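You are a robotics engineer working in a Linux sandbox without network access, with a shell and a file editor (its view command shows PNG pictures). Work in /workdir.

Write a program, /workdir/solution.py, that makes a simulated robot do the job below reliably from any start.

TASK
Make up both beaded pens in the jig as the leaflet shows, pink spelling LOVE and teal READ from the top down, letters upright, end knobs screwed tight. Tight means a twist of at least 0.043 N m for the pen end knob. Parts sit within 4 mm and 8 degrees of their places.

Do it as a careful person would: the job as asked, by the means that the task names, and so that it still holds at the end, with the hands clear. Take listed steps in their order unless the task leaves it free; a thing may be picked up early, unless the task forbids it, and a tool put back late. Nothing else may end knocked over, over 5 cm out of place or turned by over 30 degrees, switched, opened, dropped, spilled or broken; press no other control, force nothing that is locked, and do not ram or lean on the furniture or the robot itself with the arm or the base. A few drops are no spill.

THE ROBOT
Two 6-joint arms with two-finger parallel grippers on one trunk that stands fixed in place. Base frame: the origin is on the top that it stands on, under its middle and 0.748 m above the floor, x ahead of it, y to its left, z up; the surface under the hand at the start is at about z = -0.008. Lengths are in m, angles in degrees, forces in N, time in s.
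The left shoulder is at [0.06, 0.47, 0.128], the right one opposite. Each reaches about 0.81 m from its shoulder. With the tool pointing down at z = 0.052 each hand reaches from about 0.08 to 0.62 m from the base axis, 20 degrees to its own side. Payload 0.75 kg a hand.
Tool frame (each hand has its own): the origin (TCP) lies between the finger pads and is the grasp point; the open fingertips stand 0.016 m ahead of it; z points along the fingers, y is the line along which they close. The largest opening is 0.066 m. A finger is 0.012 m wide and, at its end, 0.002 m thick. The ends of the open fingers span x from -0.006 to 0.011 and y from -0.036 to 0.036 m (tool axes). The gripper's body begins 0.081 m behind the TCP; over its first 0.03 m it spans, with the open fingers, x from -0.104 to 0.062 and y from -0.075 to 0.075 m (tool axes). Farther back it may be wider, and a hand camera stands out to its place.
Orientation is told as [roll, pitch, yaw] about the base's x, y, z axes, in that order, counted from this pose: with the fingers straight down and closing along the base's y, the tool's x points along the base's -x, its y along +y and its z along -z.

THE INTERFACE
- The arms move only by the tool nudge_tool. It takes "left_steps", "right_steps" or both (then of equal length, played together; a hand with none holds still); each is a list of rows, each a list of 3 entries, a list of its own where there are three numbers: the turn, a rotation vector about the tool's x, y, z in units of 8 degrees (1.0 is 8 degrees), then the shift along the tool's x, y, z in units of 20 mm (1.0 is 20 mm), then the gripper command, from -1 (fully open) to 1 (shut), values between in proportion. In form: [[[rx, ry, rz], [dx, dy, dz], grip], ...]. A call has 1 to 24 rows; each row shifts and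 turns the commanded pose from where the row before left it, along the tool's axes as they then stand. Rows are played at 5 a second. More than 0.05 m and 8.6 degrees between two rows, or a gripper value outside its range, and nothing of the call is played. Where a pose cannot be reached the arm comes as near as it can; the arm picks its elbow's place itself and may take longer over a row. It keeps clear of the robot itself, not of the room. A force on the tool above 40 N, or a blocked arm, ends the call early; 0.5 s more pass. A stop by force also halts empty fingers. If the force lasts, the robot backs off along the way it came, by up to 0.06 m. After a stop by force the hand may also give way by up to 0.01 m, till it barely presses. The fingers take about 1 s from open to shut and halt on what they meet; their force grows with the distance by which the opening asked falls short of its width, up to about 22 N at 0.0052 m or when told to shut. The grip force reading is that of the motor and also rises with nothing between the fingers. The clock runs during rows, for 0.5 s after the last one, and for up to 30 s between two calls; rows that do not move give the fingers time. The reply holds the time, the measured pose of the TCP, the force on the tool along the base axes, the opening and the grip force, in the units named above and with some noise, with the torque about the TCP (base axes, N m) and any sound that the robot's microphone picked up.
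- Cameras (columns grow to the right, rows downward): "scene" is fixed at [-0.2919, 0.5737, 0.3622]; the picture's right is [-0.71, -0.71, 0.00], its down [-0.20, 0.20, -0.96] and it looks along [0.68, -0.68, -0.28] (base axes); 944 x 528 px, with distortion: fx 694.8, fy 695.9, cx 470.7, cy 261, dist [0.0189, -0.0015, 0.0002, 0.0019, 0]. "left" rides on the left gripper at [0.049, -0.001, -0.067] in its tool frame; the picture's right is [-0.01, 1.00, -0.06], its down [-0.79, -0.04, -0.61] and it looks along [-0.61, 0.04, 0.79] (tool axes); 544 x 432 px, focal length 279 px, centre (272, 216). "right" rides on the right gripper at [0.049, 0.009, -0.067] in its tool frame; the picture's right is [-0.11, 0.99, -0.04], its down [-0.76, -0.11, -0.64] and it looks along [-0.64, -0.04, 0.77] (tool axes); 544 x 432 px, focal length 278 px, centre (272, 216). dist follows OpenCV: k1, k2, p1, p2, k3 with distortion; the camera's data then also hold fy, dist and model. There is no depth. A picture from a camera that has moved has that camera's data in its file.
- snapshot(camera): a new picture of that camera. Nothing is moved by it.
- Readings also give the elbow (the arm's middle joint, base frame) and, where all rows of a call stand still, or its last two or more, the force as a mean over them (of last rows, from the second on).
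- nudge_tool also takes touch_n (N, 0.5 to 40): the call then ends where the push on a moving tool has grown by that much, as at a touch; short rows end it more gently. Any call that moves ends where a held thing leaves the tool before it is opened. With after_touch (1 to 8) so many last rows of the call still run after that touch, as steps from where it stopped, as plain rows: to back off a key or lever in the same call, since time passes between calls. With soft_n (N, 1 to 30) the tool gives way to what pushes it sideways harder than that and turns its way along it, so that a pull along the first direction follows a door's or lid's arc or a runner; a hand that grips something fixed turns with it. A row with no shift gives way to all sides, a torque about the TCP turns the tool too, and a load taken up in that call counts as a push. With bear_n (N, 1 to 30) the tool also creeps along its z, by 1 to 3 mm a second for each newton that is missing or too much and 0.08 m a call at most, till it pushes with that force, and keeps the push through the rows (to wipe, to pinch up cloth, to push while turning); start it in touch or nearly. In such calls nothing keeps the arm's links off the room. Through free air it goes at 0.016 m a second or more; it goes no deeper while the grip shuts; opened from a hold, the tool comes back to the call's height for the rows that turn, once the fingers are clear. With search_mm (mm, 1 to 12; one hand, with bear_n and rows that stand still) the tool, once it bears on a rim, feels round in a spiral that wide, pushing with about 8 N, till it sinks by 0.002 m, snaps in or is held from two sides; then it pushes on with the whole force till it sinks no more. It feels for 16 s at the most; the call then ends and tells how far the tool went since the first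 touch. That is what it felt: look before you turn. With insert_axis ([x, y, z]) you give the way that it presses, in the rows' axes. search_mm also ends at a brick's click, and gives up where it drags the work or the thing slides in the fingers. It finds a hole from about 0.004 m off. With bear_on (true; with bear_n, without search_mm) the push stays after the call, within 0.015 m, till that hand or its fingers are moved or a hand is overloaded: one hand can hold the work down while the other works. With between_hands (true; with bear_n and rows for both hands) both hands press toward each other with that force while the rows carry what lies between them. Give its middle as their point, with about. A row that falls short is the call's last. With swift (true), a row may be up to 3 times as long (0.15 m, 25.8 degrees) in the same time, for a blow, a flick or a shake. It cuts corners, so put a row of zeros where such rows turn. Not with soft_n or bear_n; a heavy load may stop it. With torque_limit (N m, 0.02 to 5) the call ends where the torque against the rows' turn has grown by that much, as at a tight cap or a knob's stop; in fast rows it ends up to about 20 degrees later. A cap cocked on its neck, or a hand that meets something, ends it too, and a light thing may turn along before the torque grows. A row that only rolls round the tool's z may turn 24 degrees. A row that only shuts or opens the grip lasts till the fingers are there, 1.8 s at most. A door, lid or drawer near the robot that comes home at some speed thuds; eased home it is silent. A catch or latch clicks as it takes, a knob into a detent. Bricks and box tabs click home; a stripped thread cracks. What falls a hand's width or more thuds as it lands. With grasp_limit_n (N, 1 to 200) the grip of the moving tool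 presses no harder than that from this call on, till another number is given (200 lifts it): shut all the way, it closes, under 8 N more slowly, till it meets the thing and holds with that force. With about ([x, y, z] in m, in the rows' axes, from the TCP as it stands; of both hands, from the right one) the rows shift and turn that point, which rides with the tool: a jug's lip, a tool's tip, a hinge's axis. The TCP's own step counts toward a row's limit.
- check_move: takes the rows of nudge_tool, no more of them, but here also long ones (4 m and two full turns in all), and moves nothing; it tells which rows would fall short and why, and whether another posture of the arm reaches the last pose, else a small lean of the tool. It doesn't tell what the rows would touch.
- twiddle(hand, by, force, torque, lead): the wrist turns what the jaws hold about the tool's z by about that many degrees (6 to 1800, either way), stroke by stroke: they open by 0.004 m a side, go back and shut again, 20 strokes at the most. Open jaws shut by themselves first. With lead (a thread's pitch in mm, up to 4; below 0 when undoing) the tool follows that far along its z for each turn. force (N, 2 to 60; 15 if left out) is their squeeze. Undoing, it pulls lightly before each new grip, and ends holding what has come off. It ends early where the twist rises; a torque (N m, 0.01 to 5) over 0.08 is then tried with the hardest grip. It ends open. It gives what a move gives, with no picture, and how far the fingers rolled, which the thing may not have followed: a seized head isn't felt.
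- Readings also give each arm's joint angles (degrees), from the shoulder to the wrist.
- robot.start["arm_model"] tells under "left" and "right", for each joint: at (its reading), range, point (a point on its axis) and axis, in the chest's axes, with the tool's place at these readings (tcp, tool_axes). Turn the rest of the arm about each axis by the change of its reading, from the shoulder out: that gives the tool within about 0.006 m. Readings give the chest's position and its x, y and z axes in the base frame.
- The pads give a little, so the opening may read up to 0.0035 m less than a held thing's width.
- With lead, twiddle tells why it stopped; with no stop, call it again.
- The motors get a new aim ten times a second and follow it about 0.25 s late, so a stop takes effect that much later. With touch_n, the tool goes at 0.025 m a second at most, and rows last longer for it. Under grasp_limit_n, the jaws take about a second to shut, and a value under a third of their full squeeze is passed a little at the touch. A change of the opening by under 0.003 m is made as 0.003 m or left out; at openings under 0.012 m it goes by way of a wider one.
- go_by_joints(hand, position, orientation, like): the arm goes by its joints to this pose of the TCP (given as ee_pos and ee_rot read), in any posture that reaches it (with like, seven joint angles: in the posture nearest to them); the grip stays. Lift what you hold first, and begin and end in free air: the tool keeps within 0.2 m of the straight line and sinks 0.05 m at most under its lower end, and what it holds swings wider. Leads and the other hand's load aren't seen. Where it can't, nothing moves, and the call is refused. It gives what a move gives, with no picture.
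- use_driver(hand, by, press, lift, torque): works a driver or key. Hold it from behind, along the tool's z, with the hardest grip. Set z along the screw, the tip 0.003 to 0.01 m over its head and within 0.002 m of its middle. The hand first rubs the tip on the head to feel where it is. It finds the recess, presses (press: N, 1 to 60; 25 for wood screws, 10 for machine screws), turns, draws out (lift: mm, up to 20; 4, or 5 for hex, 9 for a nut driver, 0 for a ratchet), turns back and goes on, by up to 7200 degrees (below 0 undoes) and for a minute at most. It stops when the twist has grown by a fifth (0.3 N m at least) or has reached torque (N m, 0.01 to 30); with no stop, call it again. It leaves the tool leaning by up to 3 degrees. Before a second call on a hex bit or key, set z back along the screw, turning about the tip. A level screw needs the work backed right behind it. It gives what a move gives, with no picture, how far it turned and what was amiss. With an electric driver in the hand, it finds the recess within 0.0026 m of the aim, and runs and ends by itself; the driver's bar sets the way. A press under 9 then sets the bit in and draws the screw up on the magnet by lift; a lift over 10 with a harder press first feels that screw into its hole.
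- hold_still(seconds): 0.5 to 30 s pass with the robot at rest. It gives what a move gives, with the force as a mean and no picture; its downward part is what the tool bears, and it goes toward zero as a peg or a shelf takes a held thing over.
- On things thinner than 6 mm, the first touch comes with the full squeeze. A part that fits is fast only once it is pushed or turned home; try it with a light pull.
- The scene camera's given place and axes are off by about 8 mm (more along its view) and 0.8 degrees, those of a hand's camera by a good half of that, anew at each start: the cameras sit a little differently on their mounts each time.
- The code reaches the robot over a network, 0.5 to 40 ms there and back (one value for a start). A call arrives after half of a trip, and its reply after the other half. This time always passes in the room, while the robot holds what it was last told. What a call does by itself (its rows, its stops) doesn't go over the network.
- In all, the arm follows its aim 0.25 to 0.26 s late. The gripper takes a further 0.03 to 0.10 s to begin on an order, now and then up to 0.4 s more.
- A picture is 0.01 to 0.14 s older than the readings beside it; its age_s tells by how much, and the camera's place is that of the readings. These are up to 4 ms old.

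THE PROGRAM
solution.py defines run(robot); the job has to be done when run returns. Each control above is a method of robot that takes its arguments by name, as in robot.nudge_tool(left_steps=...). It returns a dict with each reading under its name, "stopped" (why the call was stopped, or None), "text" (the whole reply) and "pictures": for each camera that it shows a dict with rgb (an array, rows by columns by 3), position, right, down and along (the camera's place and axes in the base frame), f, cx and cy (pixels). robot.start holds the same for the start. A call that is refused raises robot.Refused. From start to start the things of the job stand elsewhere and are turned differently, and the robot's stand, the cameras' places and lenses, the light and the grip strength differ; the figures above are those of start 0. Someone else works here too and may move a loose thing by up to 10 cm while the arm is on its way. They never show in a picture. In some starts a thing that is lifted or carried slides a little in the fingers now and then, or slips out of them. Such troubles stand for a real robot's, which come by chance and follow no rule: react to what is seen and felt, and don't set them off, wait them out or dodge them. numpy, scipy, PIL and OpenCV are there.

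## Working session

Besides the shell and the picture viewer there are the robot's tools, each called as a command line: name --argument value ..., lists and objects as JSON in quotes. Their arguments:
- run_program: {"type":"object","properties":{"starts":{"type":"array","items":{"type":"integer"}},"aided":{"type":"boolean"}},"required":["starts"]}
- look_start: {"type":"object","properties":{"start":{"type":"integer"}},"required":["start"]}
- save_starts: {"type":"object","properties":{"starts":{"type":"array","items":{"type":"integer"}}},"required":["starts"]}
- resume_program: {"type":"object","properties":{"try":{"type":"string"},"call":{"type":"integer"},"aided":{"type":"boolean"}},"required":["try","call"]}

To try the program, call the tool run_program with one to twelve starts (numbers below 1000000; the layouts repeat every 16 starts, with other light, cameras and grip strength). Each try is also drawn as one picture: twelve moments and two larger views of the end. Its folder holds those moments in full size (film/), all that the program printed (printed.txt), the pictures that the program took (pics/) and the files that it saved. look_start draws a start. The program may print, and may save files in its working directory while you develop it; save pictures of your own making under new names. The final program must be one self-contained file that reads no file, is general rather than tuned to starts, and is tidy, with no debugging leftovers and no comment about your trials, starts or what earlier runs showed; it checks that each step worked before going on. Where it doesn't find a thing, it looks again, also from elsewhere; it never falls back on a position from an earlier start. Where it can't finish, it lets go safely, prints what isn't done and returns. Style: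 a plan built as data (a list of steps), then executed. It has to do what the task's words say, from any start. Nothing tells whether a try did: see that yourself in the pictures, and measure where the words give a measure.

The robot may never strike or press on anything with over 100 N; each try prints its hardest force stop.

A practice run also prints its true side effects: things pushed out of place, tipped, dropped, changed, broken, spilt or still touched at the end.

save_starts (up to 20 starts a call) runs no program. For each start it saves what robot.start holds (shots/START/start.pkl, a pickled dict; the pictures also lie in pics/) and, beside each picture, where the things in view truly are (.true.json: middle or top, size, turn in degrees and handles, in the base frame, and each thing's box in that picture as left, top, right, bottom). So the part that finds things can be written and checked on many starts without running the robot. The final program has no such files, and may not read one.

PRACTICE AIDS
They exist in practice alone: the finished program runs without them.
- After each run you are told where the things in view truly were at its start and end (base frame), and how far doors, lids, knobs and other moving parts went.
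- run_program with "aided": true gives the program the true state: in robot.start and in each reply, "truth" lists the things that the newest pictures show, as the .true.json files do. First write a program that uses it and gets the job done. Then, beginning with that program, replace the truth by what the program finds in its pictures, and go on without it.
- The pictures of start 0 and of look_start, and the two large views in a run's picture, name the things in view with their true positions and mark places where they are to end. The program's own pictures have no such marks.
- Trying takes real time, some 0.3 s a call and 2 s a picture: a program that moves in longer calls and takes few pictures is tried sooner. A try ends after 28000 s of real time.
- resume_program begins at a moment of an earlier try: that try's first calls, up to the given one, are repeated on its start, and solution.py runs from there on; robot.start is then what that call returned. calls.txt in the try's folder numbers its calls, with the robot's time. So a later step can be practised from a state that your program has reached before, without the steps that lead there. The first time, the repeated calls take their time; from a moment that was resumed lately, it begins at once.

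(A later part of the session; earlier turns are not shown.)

```bash
cd /workdir && cat src/50_calib.py src/60_bench.py src/65_table.py
```

```text
# ---------------------------------------------------------------- calibration

def fit_mount(arm, views):
    """Finds where the camera truly sits, and its colour cast, from the fingers in its views."""
    whole = np.ones(views[0].rgb.shape[:2], np.float32)
    sights = [Sight(view, FINGERS[side], whole, "black") for view in views for side in FINGERS]

    def poses(x):
        tool = inv(arm.told_mount @ screw(x))
        return [tool @ shift(side * view.width / 2 * EY) for view in views for side in FINGERS]

    sigma = np.r_[4 * MM, 4 * MM, 6 * MM, np.full(3, 0.35 * DEG)]
    fits = [fit_shapes(sights, poses, np.r_[0, down, 0, 0, 0, 0], sigma,
                       (24, 24, 16, 16, 10, 10, 6, 6, 4, 3, 2, 2), np.zeros(6))
            for down in (0, -5 * MM, 5 * MM)]
    fit = max(fits, key=Fit.share)
    arm.mount = arm.told_mount @ screw(fit.x)
    grey = np.mean([np.median(view.rgb[cv2.erode(1 - view.clear(), np.ones((15, 15))) > 0], 0)
                    for view in views], 0)
    arm.balance = grey.mean() / grey
    return fit.share()


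def jig_pose(numbers):
    """Pose of the jig, size included, from x, y, z, heading and size."""
    return shift(numbers[:3]) @ turn("z", numbers[3]) @ scaled(numbers[4])


JIG_PARTS = [(PLATE_SHAPE, None, np.eye(4))] + [
    part for paint, y in SOCKET_Y.items()
    for part in ((LABEL, paint, shift([LABEL_X, y, 0])), (SOCKET, "gold", shift(y * EY)))]


def jig_sights(view, jig):
    sockets = [carry(jig @ shift(y * EY), SOCKET_HULL) for y in SOCKET_Y.values()]
    free, behind = view.clear(), view.clear(sockets)
    return [Sight(view, shape, free if shape is SOCKET else behind, paint)
            for shape, paint, _ in JIG_PARTS]


def label_pairs(view):
    """Guesses of the jig from pink and teal patches that lie as its two labels do."""
    places = {}
    for paint in SOCKET_Y:
        mask = np.uint8((view.tint(paint) > 0.5) & (view.clear() > 0))
        mask = cv2.morphologyEx(mask, cv2.MORPH_CLOSE, np.ones((5, 5), np.uint8))
        boxes = [cv2.minAreaRect(np.float32(view.on_level(patch, PLATE[1, 2])[:, :2]))
                 for patch in patches(mask, 40)]
        places[paint] = [np.array(middle) for middle, size, _ in boxes
                         if 0.03 < max(size) < 0.062 and 0.007 < min(size) < 0.026]
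    for pink, teal in itertools.product(places["pink"], places["teal"]):
        size = norm(pink - teal) / (2 * SOCKET_Y["pink"])
        if 0.75 < size < 1.3:
            numbers = np.r_[(pink + teal) / 2, 0, wrap(heading_of(pink - teal) - 90 * DEG), size]
            numbers[:3] = carry(jig_pose(numbers), -LABEL_X * EX)
            yield jig_pose(numbers)


def spot_jig(view, expected=None):
    """The best match of the jig in one picture: its share of edges and its seeming pose."""
    best = (0.0, None)
    to_camera = inv(view.pose)
    for jig in [*label_pairs(view), *([] if expected is None else [expected])]:
        fit = fit_shapes(jig_sights(view, jig),
                         lambda x: [to_camera @ jig @ screw(x) @ at for _, _, at in JIG_PARTS],
                         np.zeros(6), np.r_[np.full(3, 0.01), np.full(3, 5 * DEG)],
                         (8, 8, 6, 6, 4, 4, 3, 2, 2))
        share = min(fit.share(), 1.3 * fit.share([2]), 1.3 * fit.share([4]))
        if share > best[0]:
            best = (share, jig @ screw(fit.x))
    return best


def fit_arms(spotted):
    """Calibrates the arms on views of the jig, given with its seeming poses; gives its numbers."""
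    arms = list(dict.fromkeys(view.arm for view, _ in spotted))
    marks = np.vstack([PLATE_HULL[1::2]] + [[0, y, SOCKET_TOP] for y in SOCKET_Y.values()])
    pixels = [view.project(carry(seeming, marks)) for view, seeming in spotted]
    first = spotted[0][0].pose @ spotted[0][1]
    prior = np.r_[first[:2, 3], 0, heading_of(first[:, 0]), 1, np.tile(0 * ERROR_SIGMA, len(arms))]
    sigma = np.r_[0.05, 0.05, 0.02, 0.3, 0.06, np.tile(ERROR_SIGMA, len(arms))]

    def jigs(x):
        errors = dict(zip(arms, x[5:].reshape(len(arms), -1)))
        return [inv(view.arm.pose_at(view.q, errors[view.arm]) @ view.arm.mount) @ jig_pose(x)
                for view, _ in spotted]

    def misfit(change):
        gaps = [view.project(carry(jig, marks)) - seen
                for (view, _), jig, seen in zip(spotted, jigs(prior + sigma * change), pixels)]
        return np.r_[np.ravel(gaps), change]

    rough = least_squares(misfit, np.zeros(len(prior)), loss="soft_l1", f_scale=2, ftol=1e-4).x
    guess = prior + sigma * rough
    for arm, errors in zip(arms, guess[5:].reshape(len(arms), -1)):
        arm.errors = errors
    fit = fit_shapes([sight for view, _ in spotted for sight in jig_sights(view, jig_pose(guess))],
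                     lambda x: [jig @ at for jig in jigs(x) for _, _, at in JIG_PARTS],
                     guess, sigma, (4, 3, 2, 2), prior)
    for arm, errors in zip(arms, fit.x[5:].reshape(len(arms), -1)):
        arm.errors = errors
    return fit


# ---------------------------------------------------------------- the bench

SURVEY = [(0.1, 0.22), (0.24, 0.1), (0.38, 0.13), (0.4, 0.33), (0.26, 0.3), (0.22, 0.44)]
REST_JOINTS = DEG * np.array([-12, -38, 112, 0, 100, 0])
CLUTTER = 0.032        # nothing loose on the table is higher than this
FRONT = 0.46           # the leaflets stand beyond this, or beyond a part that lies there
BERTH = 0.015          # the room that a free move keeps


def spread_out(postures, count):
    """Indices of so many postures that differ the most, in the order of a short tour."""
    apart = norm((postures[:, None] - postures) * [3, 2, 2, 1, 1.5, 0.7], axis=-1)
    chosen = [0]
    while len(chosen) < min(count, len(postures)):
        chosen.append(int(apart[chosen].min(0).argmax()))
    tour = [chosen.pop(0)]
    while chosen:
        tour.append(chosen.pop(int(apart[tour[-1], chosen].argmin())))
    return tour


def gap_between(moving, fixed):
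    """The least distance between two sets of balls, for each posture of the first."""
    distances = norm(moving[0][..., None, :] - fixed[0], axis=-1)
    return (distances - moving[1][:, None] - fixed[1]).min((-2, -1))


class Bench:
    """Both arms and the fixed things round them; moves the arms clear of all that."""

    def __init__(self, robot):
        self.robot = robot
        self.arms = [Arm(robot, hand) for hand in SIDE]
        self.jig, self.level, self.size = None, 0.0, 1.0
        self.open_places = [np.zeros(3)]
        self.tops = dict.fromkeys(SOCKET_Y, SOCKET_TOP)

    def other(self, arm):
        return self.arms[1 - self.arms.index(arm)]

    def socket(self, paint, height=0.0):
        """A point on a socket's axis, at a nominal height above the table."""
        return carry(self.jig, np.array([0, SOCKET_Y[paint], height]))

    def jig_gap(self, points, astride=None):
        """How far points are from the jig and its pens, but for the pen that is named."""
        if self.jig is None:
            return np.ones(points.shape[:-1])
        local = carry(inv(self.jig), points)
        gaps = [norm(local - np.clip(local, *PLATE), axis=-1)]
        for paint, top in self.tops.items():
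            aside = norm(local[..., :2] - [0, SOCKET_Y[paint]], axis=-1)
            for radius, height in ((SOCKET_RADIUS, SOCKET_TOP), (10 * MM, top * (paint != astride))):
                gaps.append(np.hypot(np.maximum(aside - radius, 0),
                                     np.maximum(local[..., 2] - height, 0)))
        return self.size * np.min(gaps, 0)

    def room(self, arm, q, floor=CLUTTER, things=None, opening=None, astride=None):
        """The least distance of the arm in these postures from table, leaflet, jig and robot.

        things are further balls to keep off; astride names a pen that is between the fingers.
        """
        middles, radii = arm.balls(q, opening)
        x, y, z = np.moveaxis(middles, -1, 0)
        front = np.max([place[0] + 0.035 - 0.4 * abs(y - place[1]) for place in self.open_places], 0)
        gaps = [z - self.level - floor, np.hypot(x, y) - np.where(z < 0.14, 0.07, 0.03),
                np.maximum(0.92 * (np.maximum(front, FRONT) + 0.4 * z - x), z - 0.26),
                self.jig_gap(middles, astride)]
        others = filter(None, (things, self.other(arm).balls(REST_JOINTS)))
        return np.min([(np.min(gaps, 0) - radii).min(-1)]
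                      + [gap_between((middles, radii), balls) for balls in others], 0)

    def can_be(self, arm, pose, berth=BERTH, **limits):
        return arm.reaches(pose) and self.room(arm, arm.joints_for(pose), **limits) > berth

    def leg(self, arm, start, end, ends):
        """Postures from one to another, closer together where room is short, and the room to spare.

        Less room is asked for near the two postures at the ends of the whole way.
        """
        path = np.linspace(start, end, 3 + int(abs(end - start).max() / (1.5 * DEG)))
        room = self.room(arm, path)
        apart = norm((forward(arm.hand, path)[:, None] - forward(arm.hand, ends))[..., :3, 3], axis=-1)
        needed = np.minimum(self.room(arm, ends) - 2 * MM + 0.08 * apart, 8 * MM).min(1)
        strides = norm(np.diff(arm.balls(path)[0], axis=0), axis=-1).max(1)
        rows = np.r_[0, np.cumsum(strides / np.clip(0.8 * room[1:], 0.005, 0.04))]
        at = np.interp(np.linspace(0, rows[-1], int(rows[-1]) + 2)[1:], rows,
                       np.linspace(0, 1, len(path)))
        return list(start + np.outer(at, end - start)), (room - needed).min()

    def route(self, arm, goal):
        """The quickest of some ways to a posture that come no nearer to things than they must."""
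        def ways_out(q):
            pose = arm.pose_at(q)
            raised = [q - DEG * np.array([0, up, -up / 2, 0, 0, 0]) for up in (8, 18, 32)]
            raised += [arm.joints_for(shift(up * EZ) @ pose @ shift(-back * EZ))
                       for up, back in ((0.05, 0), (0.13, 0), (0, 0.06), (0.08, 0.08))]
            return [q] + [high for high in raised if joint_room(high) > min(joint_room(q), 0) - 3 * DEG]

        ends = np.array([arm.q, goal])
        firsts = [(q, self.leg(arm, arm.q, q, ends)) for q in ways_out(arm.q)]
        lasts = [(q, self.leg(arm, q, goal, ends)) for q in ways_out(goal)]
        for over in ([], [np.r_[q[0], REST_JOINTS[1:3], q[3:]] for q in ends]):
            ways = []
            for (out, first), (back, last) in itertools.product(firsts, lasts):
                if min(first[1], last[1]) > 0:
                    stops = [out, *over, back]
                    legs = [first, *(self.leg(arm, a, b, ends) for a, b in zip(stops, stops[1:])), last]
                    if min(spare for _, spare in legs) > 0:
                        ways.append([q for path, _ in legs for q in path])
            if ways:
                return min(ways, key=len)
        raise Trouble(f"no clear way for the {arm.hand} arm")

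    def back_off(self, arm):
        """Raises an arm that is close to something, leaning its tool where the reach ends."""
        for _ in range(8):
            if self.room(arm, arm.q) > 2 * MM:
                return
            higher = shift(0.015 * EZ) @ arm.pose
            arm.follow([arm.joints_for(higher) if arm.reaches(higher) else arm.q - 1.5 * DEG * np.eye(6)[1]], 0.008)

    def go(self, arm, pose, opening=None):
        """Takes an arm to a pose, with its fingers as narrow as may be; the other one makes way."""
        self.rest(self.other(arm))
        if opening and opening < arm.opening:
            arm.grip(opening)
        arm.follow(self.route(arm, arm.joints_for(pose)))
        if opening and opening > arm.opening:
            arm.grip(opening)

    def rest(self, arm):
        if abs(arm.q - REST_JOINTS).max() > 4 * DEG:
            arm.follow(self.route(arm, REST_JOINTS))

    def sweep(self, arm, aside=(0, 0)):
        """Views of the arm's half of the table, taken as they are asked for."""
        for x, y in np.add(SURVEY, aside):
            for lean in (0, 15, 30):
                pose = hand_pose([x, y * SIDE[arm.hand], 0.22], 0, lean * DEG)
                if self.can_be(arm, pose, opening=FULL_OPENING):
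                    self.go(arm, pose, FULL_OPENING)
                    yield arm.look()
                    break

    def set_camera(self, arm):
        for view in self.sweep(arm):
            arm.grip(0.03)
            narrow = arm.look()
            arm.grip(FULL_OPENING)
            if fit_mount(arm, [view, narrow]) > 0.75:
                return
        raise Trouble(f"the {arm.hand} camera does not show its fingers")

    def circle_jig(self, arm, middle):
        """Views of the jig from very different postures."""
        for distances in ((0.19, 0.25), (0.3, 0.36)):
            poses = [arm.aimed_at(middle, distance, arm.bearing(middle) + aside * DEG, lean * DEG,
                                  roll * DEG)
                     for distance in distances for aside in (0, -45, 45)
                     for lean in (20, 0, -15, 38) for roll in (0, -60, 60, -110, 110)]
            poses = [pose for pose in poses if self.can_be(arm, pose, 0.035)]
            if len(poses) > 5:
                break
        views = []
        for i in spread_out(np.array([arm.joints_for(pose) for pose in poses]), 11) if poses else ():
            self.go(arm, poses[i])
            views.append(arm.look())
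        return views

    def calibrate(self):
        """Finds the jig and sets both arms by it; gives the views of the table taken on the way."""
        def spotted(views):
            matches = [(view, *spot_jig(view, self.jig)) for view in views]
            return [(view, inv(view.pose) @ jig)
                    for view, share, jig in sorted(matches, key=lambda m: -m[1]) if share > 0.5]

        for arm in self.arms:
            self.set_camera(arm)
        for aside in ((0, 0), (0.04, 0.07), (-0.03, -0.08)):
            survey = [view for arm in self.arms[::-1] for view in self.sweep(arm, aside)]
            seen = spotted(survey)
            if seen:
                break
        else:
            raise Trouble("the jig was not found")
        self.jig = seen[0][0].pose @ seen[0][1]
        views = [view for view, _ in seen]
        for arm in self.arms:
            views += self.circle_jig(arm, self.jig[:3, 3] + 0.02 * EZ)
        for _ in range(2):
            seen = spotted(views)
            fit = fit_arms(seen)
            self.jig, self.level, self.size = jig_pose(fit.x), fit.x[2], fit.x[4]
        if len(seen) < 6 or fit.share() < 0.5:
            raise Trouble("the views of the jig do not agree")
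        DBG("calib", [sum(v.arm is a for v, _ in seen) for a in self.arms], fit.share(), fit.x[:5], fit.spread[:5] * 1000)
        return survey


# ---------------------------------------------------------------- the loose parts

LOOKALIKES = {Kind("knob", "gold"): (Kind("bead", "yellow", "A"), Kind("bead", "orange", "O"))}


@dataclass(eq=False)
class Part:
    kind: Kind
    pose: np.ndarray
    mark: float

    @property
    def place(self):
        return self.pose[:3, 3]

    def balls(self, pose=None):
        """Middles and radii of balls that cover the part."""
        pen = [(z, 7 if abs(z) < 40 else 3) for z in range(-48, 105, 10)]
        heights, radii = MM * np.array(pen if self.kind.form == "barrel" else [(0, 10.5)]).T
        return carry(self.pose if pose is None else pose, np.outer(heights, EZ)), radii

    def gap(self, point):
        middles, radii = self.balls()
        return (norm(middles[:, :2] - point[:2], axis=1) - radii).min()


class Table:
    """Keeps track of the parts that are still to be used."""

    def __init__(self, bench, kinds):
        self.bench, self.kinds = bench, list(kinds)
        self.overview, self.parts, self.doubtful = [], [], []

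    def scene(self, view):
        """A view with the mask of where the jig and its pens leave the table in sight."""
        jig, tops = self.bench.jig, self.bench.tops
        hulls = [carry(jig, PLATE_HULL)]
        for paint, y in SOCKET_Y.items():
            pen = prism_corners(polygon(14 * MM, 6), SOCKET_TOP, tops[paint])
            hulls += [carry(jig @ shift(y * EY), hull) for hull in (SOCKET_HULL, pen)]
        return view, view.clear(hulls)

    def survey(self, views, tilts=(0,)):
        """Lists what looks like the parts; the surest kinds claim their places first."""
        self.overview = scenes = [self.scene(view) for view in views]
        self.parts, self.doubtful = [], []
        for kind in sorted(dict.fromkeys(self.kinds), key=lambda k: (k.paint == "white", k.form == "knob")):
            found = []
            for mark, pose in sightings(scenes, kind, self.bench.level, self.bench.size, tilts):
                if mark > 0.35 and all(part.gap(pose[:3, 3]) > 3 * MM for part in self.parts):
                    found.append(Part(kind, pose, mark))
                    share = self.measure(found[-1], showing(scenes, kind, pose) or scenes)
                    astray = max(norm(pose[:3, 3] - self.bench.jig[:3, 3]) - 0.35, 0)
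                    found[-1].mark = 0.6 * mark + 0.4 * share - astray
            found.sort(key=lambda part: -part.mark)
            self.parts += found[:self.kinds.count(kind)]
            self.doubtful += found[self.kinds.count(kind):]

    def measure(self, part, scenes):
        """Sets a part's pose by its edges in some views; gives the share of them that is found."""
        sights = [sight_of(view, part.kind, clear) for view, clear in scenes]
        if part.kind.form != "barrel":
            sigma = [4, 4, 0.5, 0.1, 0.1, 10 if part.kind.form == "bead" or on_side(part.pose) else 0.1]
            part.pose, fit = fit_pose(sights, part.pose, sigma, reaches=(5, 4, 3, 3, 2, 2))
            return fit.share()
        part.pose, fit = fit_pose(sights, part.pose, [5, 5, 5, 1, 6, 0.1], part.pose, (8, 6, 4, 3, 2, 2))
        part.pose = max((part.pose, part.pose @ turn("y", np.pi)),
                        key=lambda pen: find_rod_end(scenes, pen, 0.06, np.full(3, 2 * MM))[1])
        return fit.share()

    def things(self, but=None):
        balls = [part.balls() for part in self.parts if part is not but]
        return [np.concatenate(column) for column in zip(*balls)] if balls else None

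    def look_at(self, place):
        """Two scenes of a place from different sides, past the jig where that can be done."""
        bench, outlooks = self.bench, []
        for arm in sorted(bench.arms, key=lambda arm: norm(place - shoulder(arm.hand))):
            for distance, lean, aside in itertools.product((0.16, 0.21), (20, 35, 5, -10),
                                                           (0, -30, 30, -60, 60)):
                pose = arm.aimed_at(place, distance, arm.bearing(place) + aside * DEG, lean * DEG)
                if bench.can_be(arm, pose, 0.01, opening=0.05):
                    ray = pose[:3, :3] @ GAZE
                    past = bench.jig_gap(place - np.outer(np.arange(0.02, distance, 0.005), ray)).min()
                    outlooks.append((max(12 - past / MM, 0) + 0.03 * len(outlooks), arm, pose, ray))
        pairs = [pair for pair in itertools.combinations(outlooks, 2) if pair[0][1] is pair[1][1]]
        scenes = []
        for _, arm, pose, _ in min(pairs, default=(), key=lambda pair: (
                pair[0][0] + pair[1][0] - 12 * min(angle_between(pair[0][3], pair[1][3]), 30 * DEG))):
            bench.go(arm, pose, 0.05)
            scenes.append(self.scene(arm.look()))
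        return scenes

    def examine(self, kind, pose, scenes):
        """The way of lying at about this place that agrees best with close views."""
        def marked(tilt):
            poses = [pose] if kind.form == "barrel" else list(
                ways_to_lie(kind, pose[:3, 3], self.bench.level, self.bench.size, (tilt,)))
            part = Part(kind, max((judge(view, kind, poses, clear, 4 * MM) for view, clear in scenes),
                                  key=lambda result: result[0])[1], 0)
            share = self.measure(part, scenes)
            likeness = np.mean([judge(view, kind, [part.pose], clear, MM)[0] for view, clear in scenes])
            part.mark = 0.7 * likeness + 0.3 * share - 0.04 * (tilt > 0)
            DBG("  examine", kind, tilt, part.place, likeness, share)
            return part

        scenes = showing(scenes, kind, pose) or scenes
        return max(map(marked, (0,) if kind.form == "barrel" else (0, 90, 180)), key=lambda part: part.mark)

    def confirm(self, kind, place):
        """The part of a kind that close views show at or near a place, or None."""
        scenes = self.look_at(place)
        found = sightings(scenes, kind, self.bench.level, self.bench.size, (0, 90))
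        for mark, pose in sorted(found, key=lambda found: norm(found[1][:3, 3] - place)):
            if mark > 0.5:
                part = self.examine(kind, pose, scenes)
                rivals = [self.examine(rival, pose, scenes).mark for rival in LOOKALIKES.get(kind, ())]
                DBG("confirm", kind, part.place, tilt_of(part.pose) / DEG, part.mark, rivals)
                if part.mark > 0.6 and max(rivals, default=0) < 0.65:
                    return part
        return None

    def find(self, kind, order):
        """Looks where a part was last seen, and if need be over the whole table.

        Of like parts, that with the lowest order(part) is looked at first.
        """
        for aside in (None, (0, 0), (0.04, 0.07), (-0.04, -0.08)):
            if aside:
                self.survey([view for arm in self.bench.arms for view in self.bench.sweep(arm, aside)], (0, 90))
            for guess in (sorted((part for part in self.parts if part.kind == kind), key=order)
                          + [part for part in self.doubtful if part.kind == kind][:4]):
                part = self.confirm(kind, guess.place)
                (self.parts if guess in self.parts else self.doubtful).remove(guess)
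                if part:
                    self.parts = [other for other in self.parts if other.gap(part.place) > 0] + [part]
                    self.bench.open_places.append(part.place.copy())
                    return part
        raise Trouble(f"the {kind} was not found")

    def bare(self, spot, scenes):
        """Whether these views show nothing but table round a spot."""
        grid = spot + np.c_[np.mgrid[-32:33:1.5, -32:33:1.5].reshape(2, -1).T * MM, np.zeros(44 ** 2)]
        busy = []
        for view, clear in scenes:
            pixels = view.pixels(grid)
            if sample(clear, pixels).mean() > 0.9:
                slope = norm([sample(image, pixels) for image in view.slopes], axis=(0, 2))
                busy.append(np.mean(slope > 0.08 * np.median(sample(view.rgb, pixels))))
        return min(busy, default=1) < 0.004

    def free_spots(self):
        """Places to put a part down, those that both arms reach first."""
        bench = self.bench
        spots = [np.array([x, y, bench.level]) for x in np.arange(0.16, 0.41, 0.04)
                 for y in np.arange(-0.32, 0.33, 0.04)]
        for spot in sorted(spots, key=lambda spot: norm(spot - [0.2, bench.jig[1, 3] / 4, 0])):
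            local = carry(inv(bench.jig), spot)
            if (norm(local - np.clip(local, *PLATE)) > 0.06
                    and all(part.gap(spot) > 0.035 for part in self.parts) and self.bare(spot, self.overview)):
                yield spot
```

```bash
cd /workdir && cat src/70_hands.py
```

```text
# ---------------------------------------------------------------- taking and holding

GAP = 0.026            # the opening with which a part is taken and left
LEANS = {"bead": (25, 35, 15, 42, 5, -15, -30), "knob": (15, 25, 5, 35, 42, -15, -30),
         "barrel": (-30, -36, -20, -10, 5)}
# Opening and offset along the pads (mm) of a grasp, from roomy to cramped, and its cost.
PINCHES = ((26, 0, 0), (21, 0, 2), (21, 2.5, 4), (21, -2.5, 4))


def grasps(part):
    """Tool poses that pinch a resting part, each with its opening and its cost."""
    form, size = part.kind.form, norm(part.pose[:3, 2])
    along = heading_of(part.pose[:, 2 if on_side(part.pose) else 0])
    step = 360 if form == "barrel" else 180 if on_side(part.pose) else 90 if form == "bead" else 30
    point = part.place + MM * EZ * {"bead": 0, "knob": -2, "barrel": -1}[form]
    if form == "barrel":
        point += 7 * MM * part.pose[:3, 2]
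    for opening, offset, cost in PINCHES:
        for rank, lean in enumerate(LEANS[form]):
            for heading in along + DEG * np.arange(0, 360, step):
                tips = point + offset * MM * turn("z", heading)[:3, 0]
                yield hand_pose(tips, heading, lean * DEG), opening * MM * size, cost + 0.4 * rank


@dataclass
class Target:
    """Where a part is to go."""
    goals: object           # gives the part's possible poses there for its pose in the hand
    rise: float             # the height from which it is lowered
    pen: str = None         # the pen that the fingers then straddle


@dataclass
class Hold:
    """A part in a hand (or to be taken by it), with the pose at which it is to be left."""
    arm: Arm
    part: Part
    opening: float
    in_hand: np.ndarray
    goal: np.ndarray

    @property
    def pose(self):
        return self.arm.pose @ self.in_hand

    def tool_for(self, pose, rise=0.0):
        return shift(rise * EZ) @ pose @ inv(self.in_hand)


class Hands:
    """Chooses an arm and a grasp for a part, takes it and keeps an eye on it."""

    def __init__(self, bench, table):
        self.bench, self.table, self.hold = bench, table, None

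    def strain(self, arm, poses, things, opening=GAP, astride=None):
        """How awkward these tool poses are for an arm; infinite where one can't be taken."""
        postures = []
        for pose in poses:
            postures.append(arm.joints_for(pose))
            if joint_room(postures[-1]) < 1 * DEG:
                return np.inf
        room = self.bench.room(arm, np.array(postures), -2 * MM, things, opening, astride).min()
        if room < 0.5 * MM:
            return np.inf
        return (8 * MM / room + 20 * DEG / min(map(joint_room, postures))
                + abs(postures[0][3]) + 0.3 * abs(postures[0][5]))

    def easiest_goal(self, arm, in_hand, target, things):
        """The strain and pose of the best way for a part so held to come down on a target."""
        best = (np.inf, None)
        for goal in target.goals(in_hand):
            there = goal @ inv(in_hand)
            poses = [shift(target.rise * EZ) @ there, there, there @ shift(-target.rise * EZ)]
            best = min(best, (self.strain(arm, poses, things, GAP, target.pen), goal),
                       key=lambda choice: choice[0])
        return best

    def choose(self, part, target, limit=np.inf):
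        """The easiest hold that brings a part to a target, or None."""
        things, best = self.table.things(but=part), None
        for (tool, opening, cost), arm in itertools.product(grasps(part), self.bench.arms):
            if cost < limit:
                way_in = [tool @ shift(-back * EZ) for back in (0, 0.012, 0.025, 0.05)]
                cost += self.strain(arm, way_in + [shift(0.012 * EZ) @ tool], things, opening)
            if cost < limit:
                in_hand = inv(tool) @ part.pose
                strain, goal = self.easiest_goal(arm, in_hand, target, things)
                if cost + strain < limit:
                    limit, best = cost + strain, Hold(arm, part, opening, in_hand, goal)
                    DBG; best.cost = limit
        return best

    def put_down_at(self, spot, part):
        """The target of leaving a part at a spot: upright, or on its side if it is upside down."""
        wanted = 90 * DEG * (part.kind.form == "barrel" or tilt_of(part.pose) > 135 * DEG)

        def goals(in_hand):
            lean = min(DEG * np.arange(-34, 45, 2), key=lambda lean: abs(
                tilt_of(hand_pose(spot, 0, lean) @ in_hand) - wanted))
            for heading in DEG * np.arange(0, 360, 30):
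                pose = hand_pose(spot, heading, lean) @ in_hand
                pose[2, 3] += spot[2] - carry(pose, part.kind.shape.corners)[:, 2].min()
                if abs(tilt_of(pose) - wanted) < 17 * DEG:
                    yield pose

        return Target(goals, 0.04)

    def can_lift(self, part):
        return self.choose(part, Target(lambda in_hand: [part.pose], 0.012), 25) is not None

    def choose_relay(self, part, target):
        """A hold that moves a part to a spot from where it can be brought to its target."""
        fallback = None
        for spot in itertools.islice(self.table.free_spots(), 25):
            hold = self.choose(part, self.put_down_at(spot, part))
            if hold:
                heading = heading_of(hold.tool_for(hold.goal)[:, 1])
                upright = lying(part.kind, spot, heading, 0, spot[2], self.bench.size)
                if self.choose(Part(part.kind, hold.goal if on_side(hold.goal) else upright, 1), target, 12):
                    return hold
            fallback = fallback or hold
        if not fallback:
            raise Trouble(f"no hand gets at the {part.kind}")
        return fallback

    def take(self, hold):
        """Closes in on a part, looking as it goes, and lifts it."""
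        arm, part = hold.arm, hold.part
        DBG("take", part.kind, arm.hand, hold.opening, arm.joints_for(hold.tool_for(part.pose)) / DEG, arm.joints_for(hold.tool_for(hold.goal)) / DEG, hold.cost)
        self.bench.go(arm, hold.tool_for(part.pose) @ shift(-0.05 * EZ), hold.opening)
        scenes = []
        for back in (0.022, 0):
            scenes.append(self.table.scene(arm.look()))
            mark, pose = judge(scenes[-1][0], part.kind, [part.pose], scenes[-1][1], 8 * MM)
            if mark < 0.55:
                raise Trouble(f"the {part.kind} is no longer where it was")
            part.pose = pose
            share = self.table.measure(part, scenes)
            DBG("  close in", mark, share, part.place)
            tool = hold.tool_for(part.pose) @ shift(-back * EZ)
            arm.slide(tool @ shift(-3 * MM * EZ))
            arm.settle(tool, *((1.5 * MM, 3 * MM) if back else (0.8 * MM, 1 * MM)))
        self.hold = hold
        arm.grip(0, grasp_limit_n=200)
        hold.in_hand = inv(arm.pose) @ part.pose
        hold.in_hand[1, 3] = 0
        self.table.parts.remove(part)
        arm.load = np.c_[part.balls(hold.in_hand)]
        self.feel(hold)
        arm.slide(shift(0.012 * EZ) @ arm.pose, 0.008)
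        arm.slide(arm.pose @ shift(-0.045 * EZ))
        self.watch(hold, fresh=True)

    def feel(self, hold):
        if not 9 * MM < hold.arm.width < 18 * MM:
            raise Trouble(f"the {hold.part.kind} is not in the fingers")
        hold.part.pose = hold.pose

    def watch(self, hold, view=None, fresh=False):
        """Measures how the part sits in the fingers now; tells whether it has slid."""
        self.feel(hold)
        view = view or hold.arm.look()
        kind, clear, before = hold.part.kind, view.clear(), hold.pose
        mark, pose = match_part(view, kind, [before], clear, 6 * MM, level=False)
        pose, fit = fit_pose([sight_of(view, kind, clear)], pose, [1, 0.5, 1, 0.1, 5, 0.1], hold.arm.pose, prior=before)
        slid = norm(pose[:3, 3] - before[:3, 3]) > 0.5 * MM or norm(fit.x[3:]) > 4 * DEG
        DBG("  watch", "SLID" * int(slid), hold.arm.width / MM, mark, fit.share(), hold.in_hand[:3, 3] / MM, hold.arm.pose[:3, :3].T @ (pose - before)[:3, 3] / MM, fit.x[4] / DEG) if slid or fresh else 0
        if slid or fresh:
            hold.in_hand = inv(hold.arm.pose) @ pose
        return slid

    def lower(self, hold, goal, stride, push=6):
        """Lowers the part to a pose unless it bears on something; gives how far it stays short."""
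        arm, start = hold.arm, hold.pose[:3, 3] - goal[:3, 3]
        free, slack = arm.force[2], np.r_[0.4 * MM, 0.4 * MM, 1 * MM, np.full(3, 1 * DEG)]
        DBG; trace = []
        for _ in range(6 + int(2 * start[2] / stride)):
            short = hold.pose[2, 3] - goal[2, 3]
            DBG; trace.append(f"{short / MM:.1f}/{norm(hold.pose[:2, 3] - goal[:2, 3] - start[:2] * short / start[2]) / MM:.1f}/{arm.force[2] - free:.0f}")
            if short < 0.6 * MM or arm.force[2] - free > push:
                break
            arm.correct(hold.tool_for(shift(start * max(short - stride, 0) / start[2]) @ goal), slack)
        DBG("  lower", *trace)
        self.feel(hold)
        return hold.pose[2, 3] - goal[2, 3]

    def let_go(self, hold):
        self.hold, hold.arm.load = None, hold.arm.load[:0]
        hold.arm.grip(GAP)

    def release(self, hold, back):
        self.let_go(hold)
        hold.arm.slide(hold.arm.pose @ shift(-back * EZ), 0.01)

    def put_down(self, hold):
        """Leaves the held part on the table at its goal."""
        self.bench.go(hold.arm, hold.tool_for(hold.goal, 0.04))
        self.watch(hold)
        hold.arm.slide(hold.tool_for(hold.goal, 6 * MM), 0.01)
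        self.lower(hold, hold.goal, 2 * MM)
        self.table.parts.append(hold.part)
        self.release(hold, 0.05)

    def relay(self, part, target):
        hold = self.choose_relay(part, target)
        self.take(hold)
        self.put_down(hold)

    def fetch(self, kind, target):
        """Takes a part so that it can go to a target, first moving it to a handier spot if need be."""
        for _ in range(4):
            part = self.table.find(kind, lambda part: self.choose(part, target) is None)
            hold = self.choose(part, target)
            if hold:
                self.take(hold)
                return hold
            self.relay(part, target)
        raise Trouble(f"the {kind} could not be taken the right way")

    def recover(self):
        """Frees the working arm and lays down what it holds, or notes where that has fallen."""
        hold = self.hold
        if hold and not 9 * MM < hold.arm.width < 18 * MM:
            self.let_go(hold)
            hold.part.pose = lying(hold.part.kind, hold.pose[:3, 3], 0, 0, self.bench.level, self.bench.size)
            self.table.doubtful.insert(0, hold.part)
        for arm in self.bench.arms:
            self.bench.back_off(arm)
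        if self.hold:
            for spot in self.table.free_spots():
                _, goal = self.easiest_goal(hold.arm, hold.in_hand, self.put_down_at(spot, hold.part), self.table.things())
                if goal is not None:
                    hold.goal = goal
                    return self.put_down(hold)
            raise Trouble(f"there is no room to lay the {hold.part.kind} down")
```

```bash
cd /workdir && cat src/80_job.py
```

```text
# ---------------------------------------------------------------- the steps of the job

@dataclass(frozen=True)
class Step:
    action: str
    kind: Kind
    pen: str
    height: float           # of the part's middle above the table when it is in place, nominal

    def __str__(self):
        return f"{self.action} the {self.kind} ({self.pen} pen)"


WORDS = {"pink": [("red", "L"), ("orange", "O"), ("purple", "V"), ("white", "E")],
         "teal": [("blue", "R"), ("white", "E"), ("yellow", "A"), ("green", "D")]}
STACK = PEN_SEAT + COLLAR_END
BARRELS = [Step("seat", Kind("barrel", pen), pen, PEN_SEAT) for pen in WORDS]
BEADS = [Step("thread", Kind("bead", *WORDS[pen][3 - row]), pen, STACK + (row + 0.5) * BEAD_EDGE)
         for row in range(4) for pen in WORDS]
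KNOBS = [Step("screw", Kind("knob", "gold"), pen, STACK + 4 * BEAD_EDGE + KNOB_HEIGHT / 2)
         for pen in WORDS]
PLAN = [replace(step, action="free") for step in BEADS + KNOBS] + BARRELS + BEADS + KNOBS

TIGHT = 0.043          # N m
ATTEMPTS = 6


class Job:
    """Carries out the steps; each action raises Trouble unless its result has been checked."""

    def __init__(self, robot):
        self.bench = Bench(robot)
        self.table = Table(self.bench, [step.kind for step in BARRELS + BEADS + KNOBS])
        self.hands = Hands(self.bench, self.table)
        self.placed = set()

    def prepare(self):
        self.table.survey(self.bench.calibrate())

    def carry_out(self, step):
        for _ in range(ATTEMPTS):
            try:
                self.hands.recover()
                return getattr(self, step.action)(step)
            except Trouble as trouble:
                print(f"{step}: {trouble}")
                DBG("TROUBLE", step, trouble)
        raise Trouble(f"could not {step}")

    def on_axis(self, pen, height):
        """The upright pose on a socket's axis, at a nominal height above the table."""
        return self.bench.jig @ shift([0, SOCKET_Y[pen], height])

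    def target(self, step):
        turns, rise = {"barrel": (6, 0.06), "bead": (4, PEN_SEAT + ROD_END - step.height + 0.024),
                       "knob": (12, 0.025)}[step.kind.form]
        goals = self.on_axis(step.pen, step.height) @ turn("z", np.arange(turns) * 2 * np.pi / turns)
        return Target(lambda in_hand: goals, rise, step.pen)

    def free(self, step):
        """Moves a part out of a place where no hand would get at it once the pens stand."""
        def boxed_in(part):
            tops, self.bench.tops = self.bench.tops, dict.fromkeys(SOCKET_Y, PEN_TOP)
            self.bench.open_places.append(part.place.copy())
            stuck = not self.hands.can_lift(part)
            self.bench.tops = tops
            self.bench.open_places.pop()
            return stuck

        if any(part.kind == step.kind and self.bench.jig_gap(part.place) < 0.08 for part in self.table.parts):
            part = self.table.find(step.kind, lambda part: self.bench.jig_gap(part.place) - boxed_in(part))
            if boxed_in(part):
                self.hands.relay(part, self.target(step))

    def seat(self, step):
        hands = self.hands
        if step not in self.placed:
            hold = hands.fetch(step.kind, self.target(step))
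            self.bench.go(hold.arm, hold.tool_for(hold.goal, 0.06))
            for rise in (0.05, 0.03):
                hands.watch(hold)
                hold.arm.slide(hold.tool_for(hold.goal, rise), 0.008)
                hold.arm.settle(hold.tool_for(hold.goal, rise), 1 * MM)
            if hands.lower(hold, shift(5 * MM * EZ) @ hold.goal, 5 * MM) > 12 * MM:
                raise Trouble("it does not go into its socket")
            self.placed.add(step)
            self.bench.tops[step.pen] = PEN_TOP
            hands.release(hold, 0.06)
        self.check(step)

    def sight_rod(self, hold, pen, length):
        """Finds the end of a standing pen's rod from three places, with a part in the hand."""
        arm, seated = hold.arm, self.on_axis(pen, PEN_SEAT)
        above = carry(seated, ROD_END * EZ) + 0.028 * EZ
        working = hold.tool_for(hold.goal, above[2] - hold.goal[2, 3])
        leaning = [hand_pose(above, arm.bearing(above) + aside * DEG, 40 * DEG) for aside in (0, -30, 30)]
        for pose in [working] * int(working[2, 0] < -0.2) + leaning:
            places = [pose @ shift(aside * EY) for aside in (-0.035, 0.035, 0)]
            if all(self.bench.can_be(arm, place, 1 * MM) for place in places):
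                break
        else:
            raise Trouble(f"no place from which to see the {pen} rod")
        scenes = []
        for place in places:
            self.bench.go(arm, place)
            view = arm.look()
            self.hands.watch(hold, view)
            scenes.append((view, view.clear([carry(hold.pose, hold.part.kind.shape.corners)])))
        end, mark = find_rod_end(scenes, seated, length, MM * np.array([8, 8, 1.5]))
        DBG("  rod", (end - carry(seated, ROD_END * EZ)) / MM, mark)
        if mark < 0.3:
            raise Trouble(f"the end of the {pen} rod is not seen")
        return end

    def put_on_rod(self, hold, step, depth):
        """Lowers a held part over the end of a rod, by so much or till it bears there."""
        hands, arm = self.hands, hold.arm
        foot = -step.kind.shape.corners[:, 2].min()
        for _ in range(4):
            end = self.sight_rod(hold, step.pen, min(PEN_SEAT + ROD_END - step.height + foot - 4 * MM, 0.025))
            touching = shift(end + self.bench.size * foot * EZ - hold.goal[:3, 3]) @ hold.goal
            self.bench.go(arm, hold.tool_for(touching, 18 * MM))
            hands.watch(hold)
            arm.slide(hold.tool_for(touching, 6 * MM), 0.008)
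            for _ in range(3):
                if not hands.watch(hold, arm.settle(hold.tool_for(touching, 2.5 * MM), 0.4 * MM, 1 * MM)):
                    break
            sunk = depth - hands.lower(hold, shift(-depth * EZ) @ touching, 2 * MM, 5)
            if not hands.watch(hold) and sunk > 0.4 * depth:
                return
            DBG("  MISSED", sunk / MM)
            arm.slide(shift(0.02 * EZ) @ arm.pose, 0.008)
        raise Trouble("it does not go onto the rod")

    def thread(self, step):
        if step not in self.placed:
            target = self.target(step)
            hold = self.hands.fetch(step.kind, target)
            self.put_on_rod(hold, step, 7 * MM)
            self.placed.add(step)
            self.hands.lower(hold, shift(1 * MM * EZ) @ hold.goal, 6 * MM)
            self.hands.release(hold, target.rise)
        self.check(step)

    def stroke(self, arm, tool, step):
        """The postures in which an arm turns a tool pose clockwise about a pen, as far as it can."""
        axis = shift(self.on_axis(step.pen, 0)[:3, 3])
        halves = []
        for way in (1, -1):
            halves.append([arm.joints_for(tool)])
            for angle in way * DEG * np.arange(7, 360, 7):
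                q = arm.joints_for(axis @ turn("z", angle) @ inv(axis) @ tool)
                if (joint_room(q) < 4 * DEG or abs(q - halves[-1][-1]).max() > 30 * DEG
                        or self.bench.room(arm, q, opening=GAP, astride=step.pen) < 8 * MM):
                    break
                halves[-1].append(q)
        return halves[0][::-1], halves[1][1:]

    def screw(self, step):
        """Turns the knob till the fingers, whose squeeze is limited, slip on it at enough twist."""
        if step not in self.placed:
            hold = self.hands.fetch(step.kind, self.target(step))
            self.put_on_rod(hold, step, 6 * MM)
            self.placed.add(step)
            hold.arm.follow(self.stroke(hold.arm, hold.arm.pose, step)[1][:24], 0.008)
            self.hands.release(hold, 0.03)
        self.check(step)
        tips = self.on_axis(step.pen, step.height - 1.5 * MM)[:3, 3]
        ways = [(arm, lean, sum(self.stroke(arm, hand_pose(tips, arm.bearing(tips), lean * DEG), step), []))
                for arm in self.bench.arms for lean in (0, 8, 15, 22)]
        arm, lean, path = max(ways, key=lambda way: len(way[2]) - 0.2 * way[1])
        DBG("  strokes", arm.hand, lean, len(path))
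        start, squeeze = arm.pose_at(path[0]), 16
        self.bench.go(arm, arm.pose_at(path[len(path) // 2]) @ shift(-0.025 * EZ), GAP)
        arm.slide(arm.pose_at(path[len(path) // 2]), 0.008)
        idle, done, at = arm.twist(25), 0, len(path) // 2
        while done < 3600:
            arm.follow(path[at::-1])
            arm.settle(start, 1 * MM, 1 * MM)
            arm.grip(0, grasp_limit_n=squeeze)
            at = 0
            for stretch in np.array_split(path[1:], 1 + len(path) // 20):
                arm.follow(stretch)
                at, done = at + len(stretch), done + 7 * len(stretch)
                twist = arm.twist(4) - idle
                if twist > 0.03:
                    twist = arm.twist(25) - idle
                DBG("  turned", done, twist, arm.width / MM, arm.force, (carry(arm.pose, TIPS) - tips) / MM)
                if twist > 0.03:
                    break
            arm.grip(GAP)
            if twist > 1.4 * TIGHT:
                arm.follow(path[at:len(path) // 2:-1 if at > len(path) // 2 else 1])
                return arm.slide(arm.pose @ shift(-0.025 * EZ), 0.01)
            squeeze = min(squeeze + 2 * (twist > 0.03), 24)
        raise Trouble("it does not get tight")

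    def check(self, step):
        """Looks whether a step's part is in its place; if not, it is to be fetched again."""
        pose = self.on_axis(step.pen, step.height)
        arm = max(self.bench.arms, key=lambda arm: abs(arm.q - REST_JOINTS).max())
        marks = []
        for lean, aside in ((35, 0), (45, 30), (45, -30), (25, 0)):
            outlook = arm.aimed_at(pose[:3, 3], 0.16, arm.bearing(pose[:3, 3]) + aside * DEG, lean * DEG)
            if self.bench.can_be(arm, outlook, 8 * MM, opening=0.05):
                self.bench.go(arm, outlook, 0.05)
                view = arm.look()
                marks.append(match_part(view, step.kind, pose @ turn("z", DEG * np.arange(0, 90, 15)), view.clear(), 5 * MM, False))
                DBG("  check", marks[-1][0], (marks[-1][1] - pose)[:3, 3] / MM)
                if marks[-1][0] > 0.5:
                    return
        self.placed.remove(step)
        raise Trouble("it is not seen in its place")

    def withdraw(self):
        self.hands.recover()
        for arm in self.bench.arms:
            self.bench.rest(arm)


def run(robot):
    job, to_do = Job(robot), list(PLAN)
    try:
        job.prepare()
        while to_do:
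            DBG("STEP", len(PLAN) - len(to_do), to_do[0]); save_job(job, len(PLAN) - len(to_do))
            job.carry_out(to_do[0])
            to_do.pop(0)
    except Trouble as trouble:
        print(f"Giving up: {trouble}.")
    job.withdraw()
    for step in to_do:
        print(f"Not done: {step}")
```

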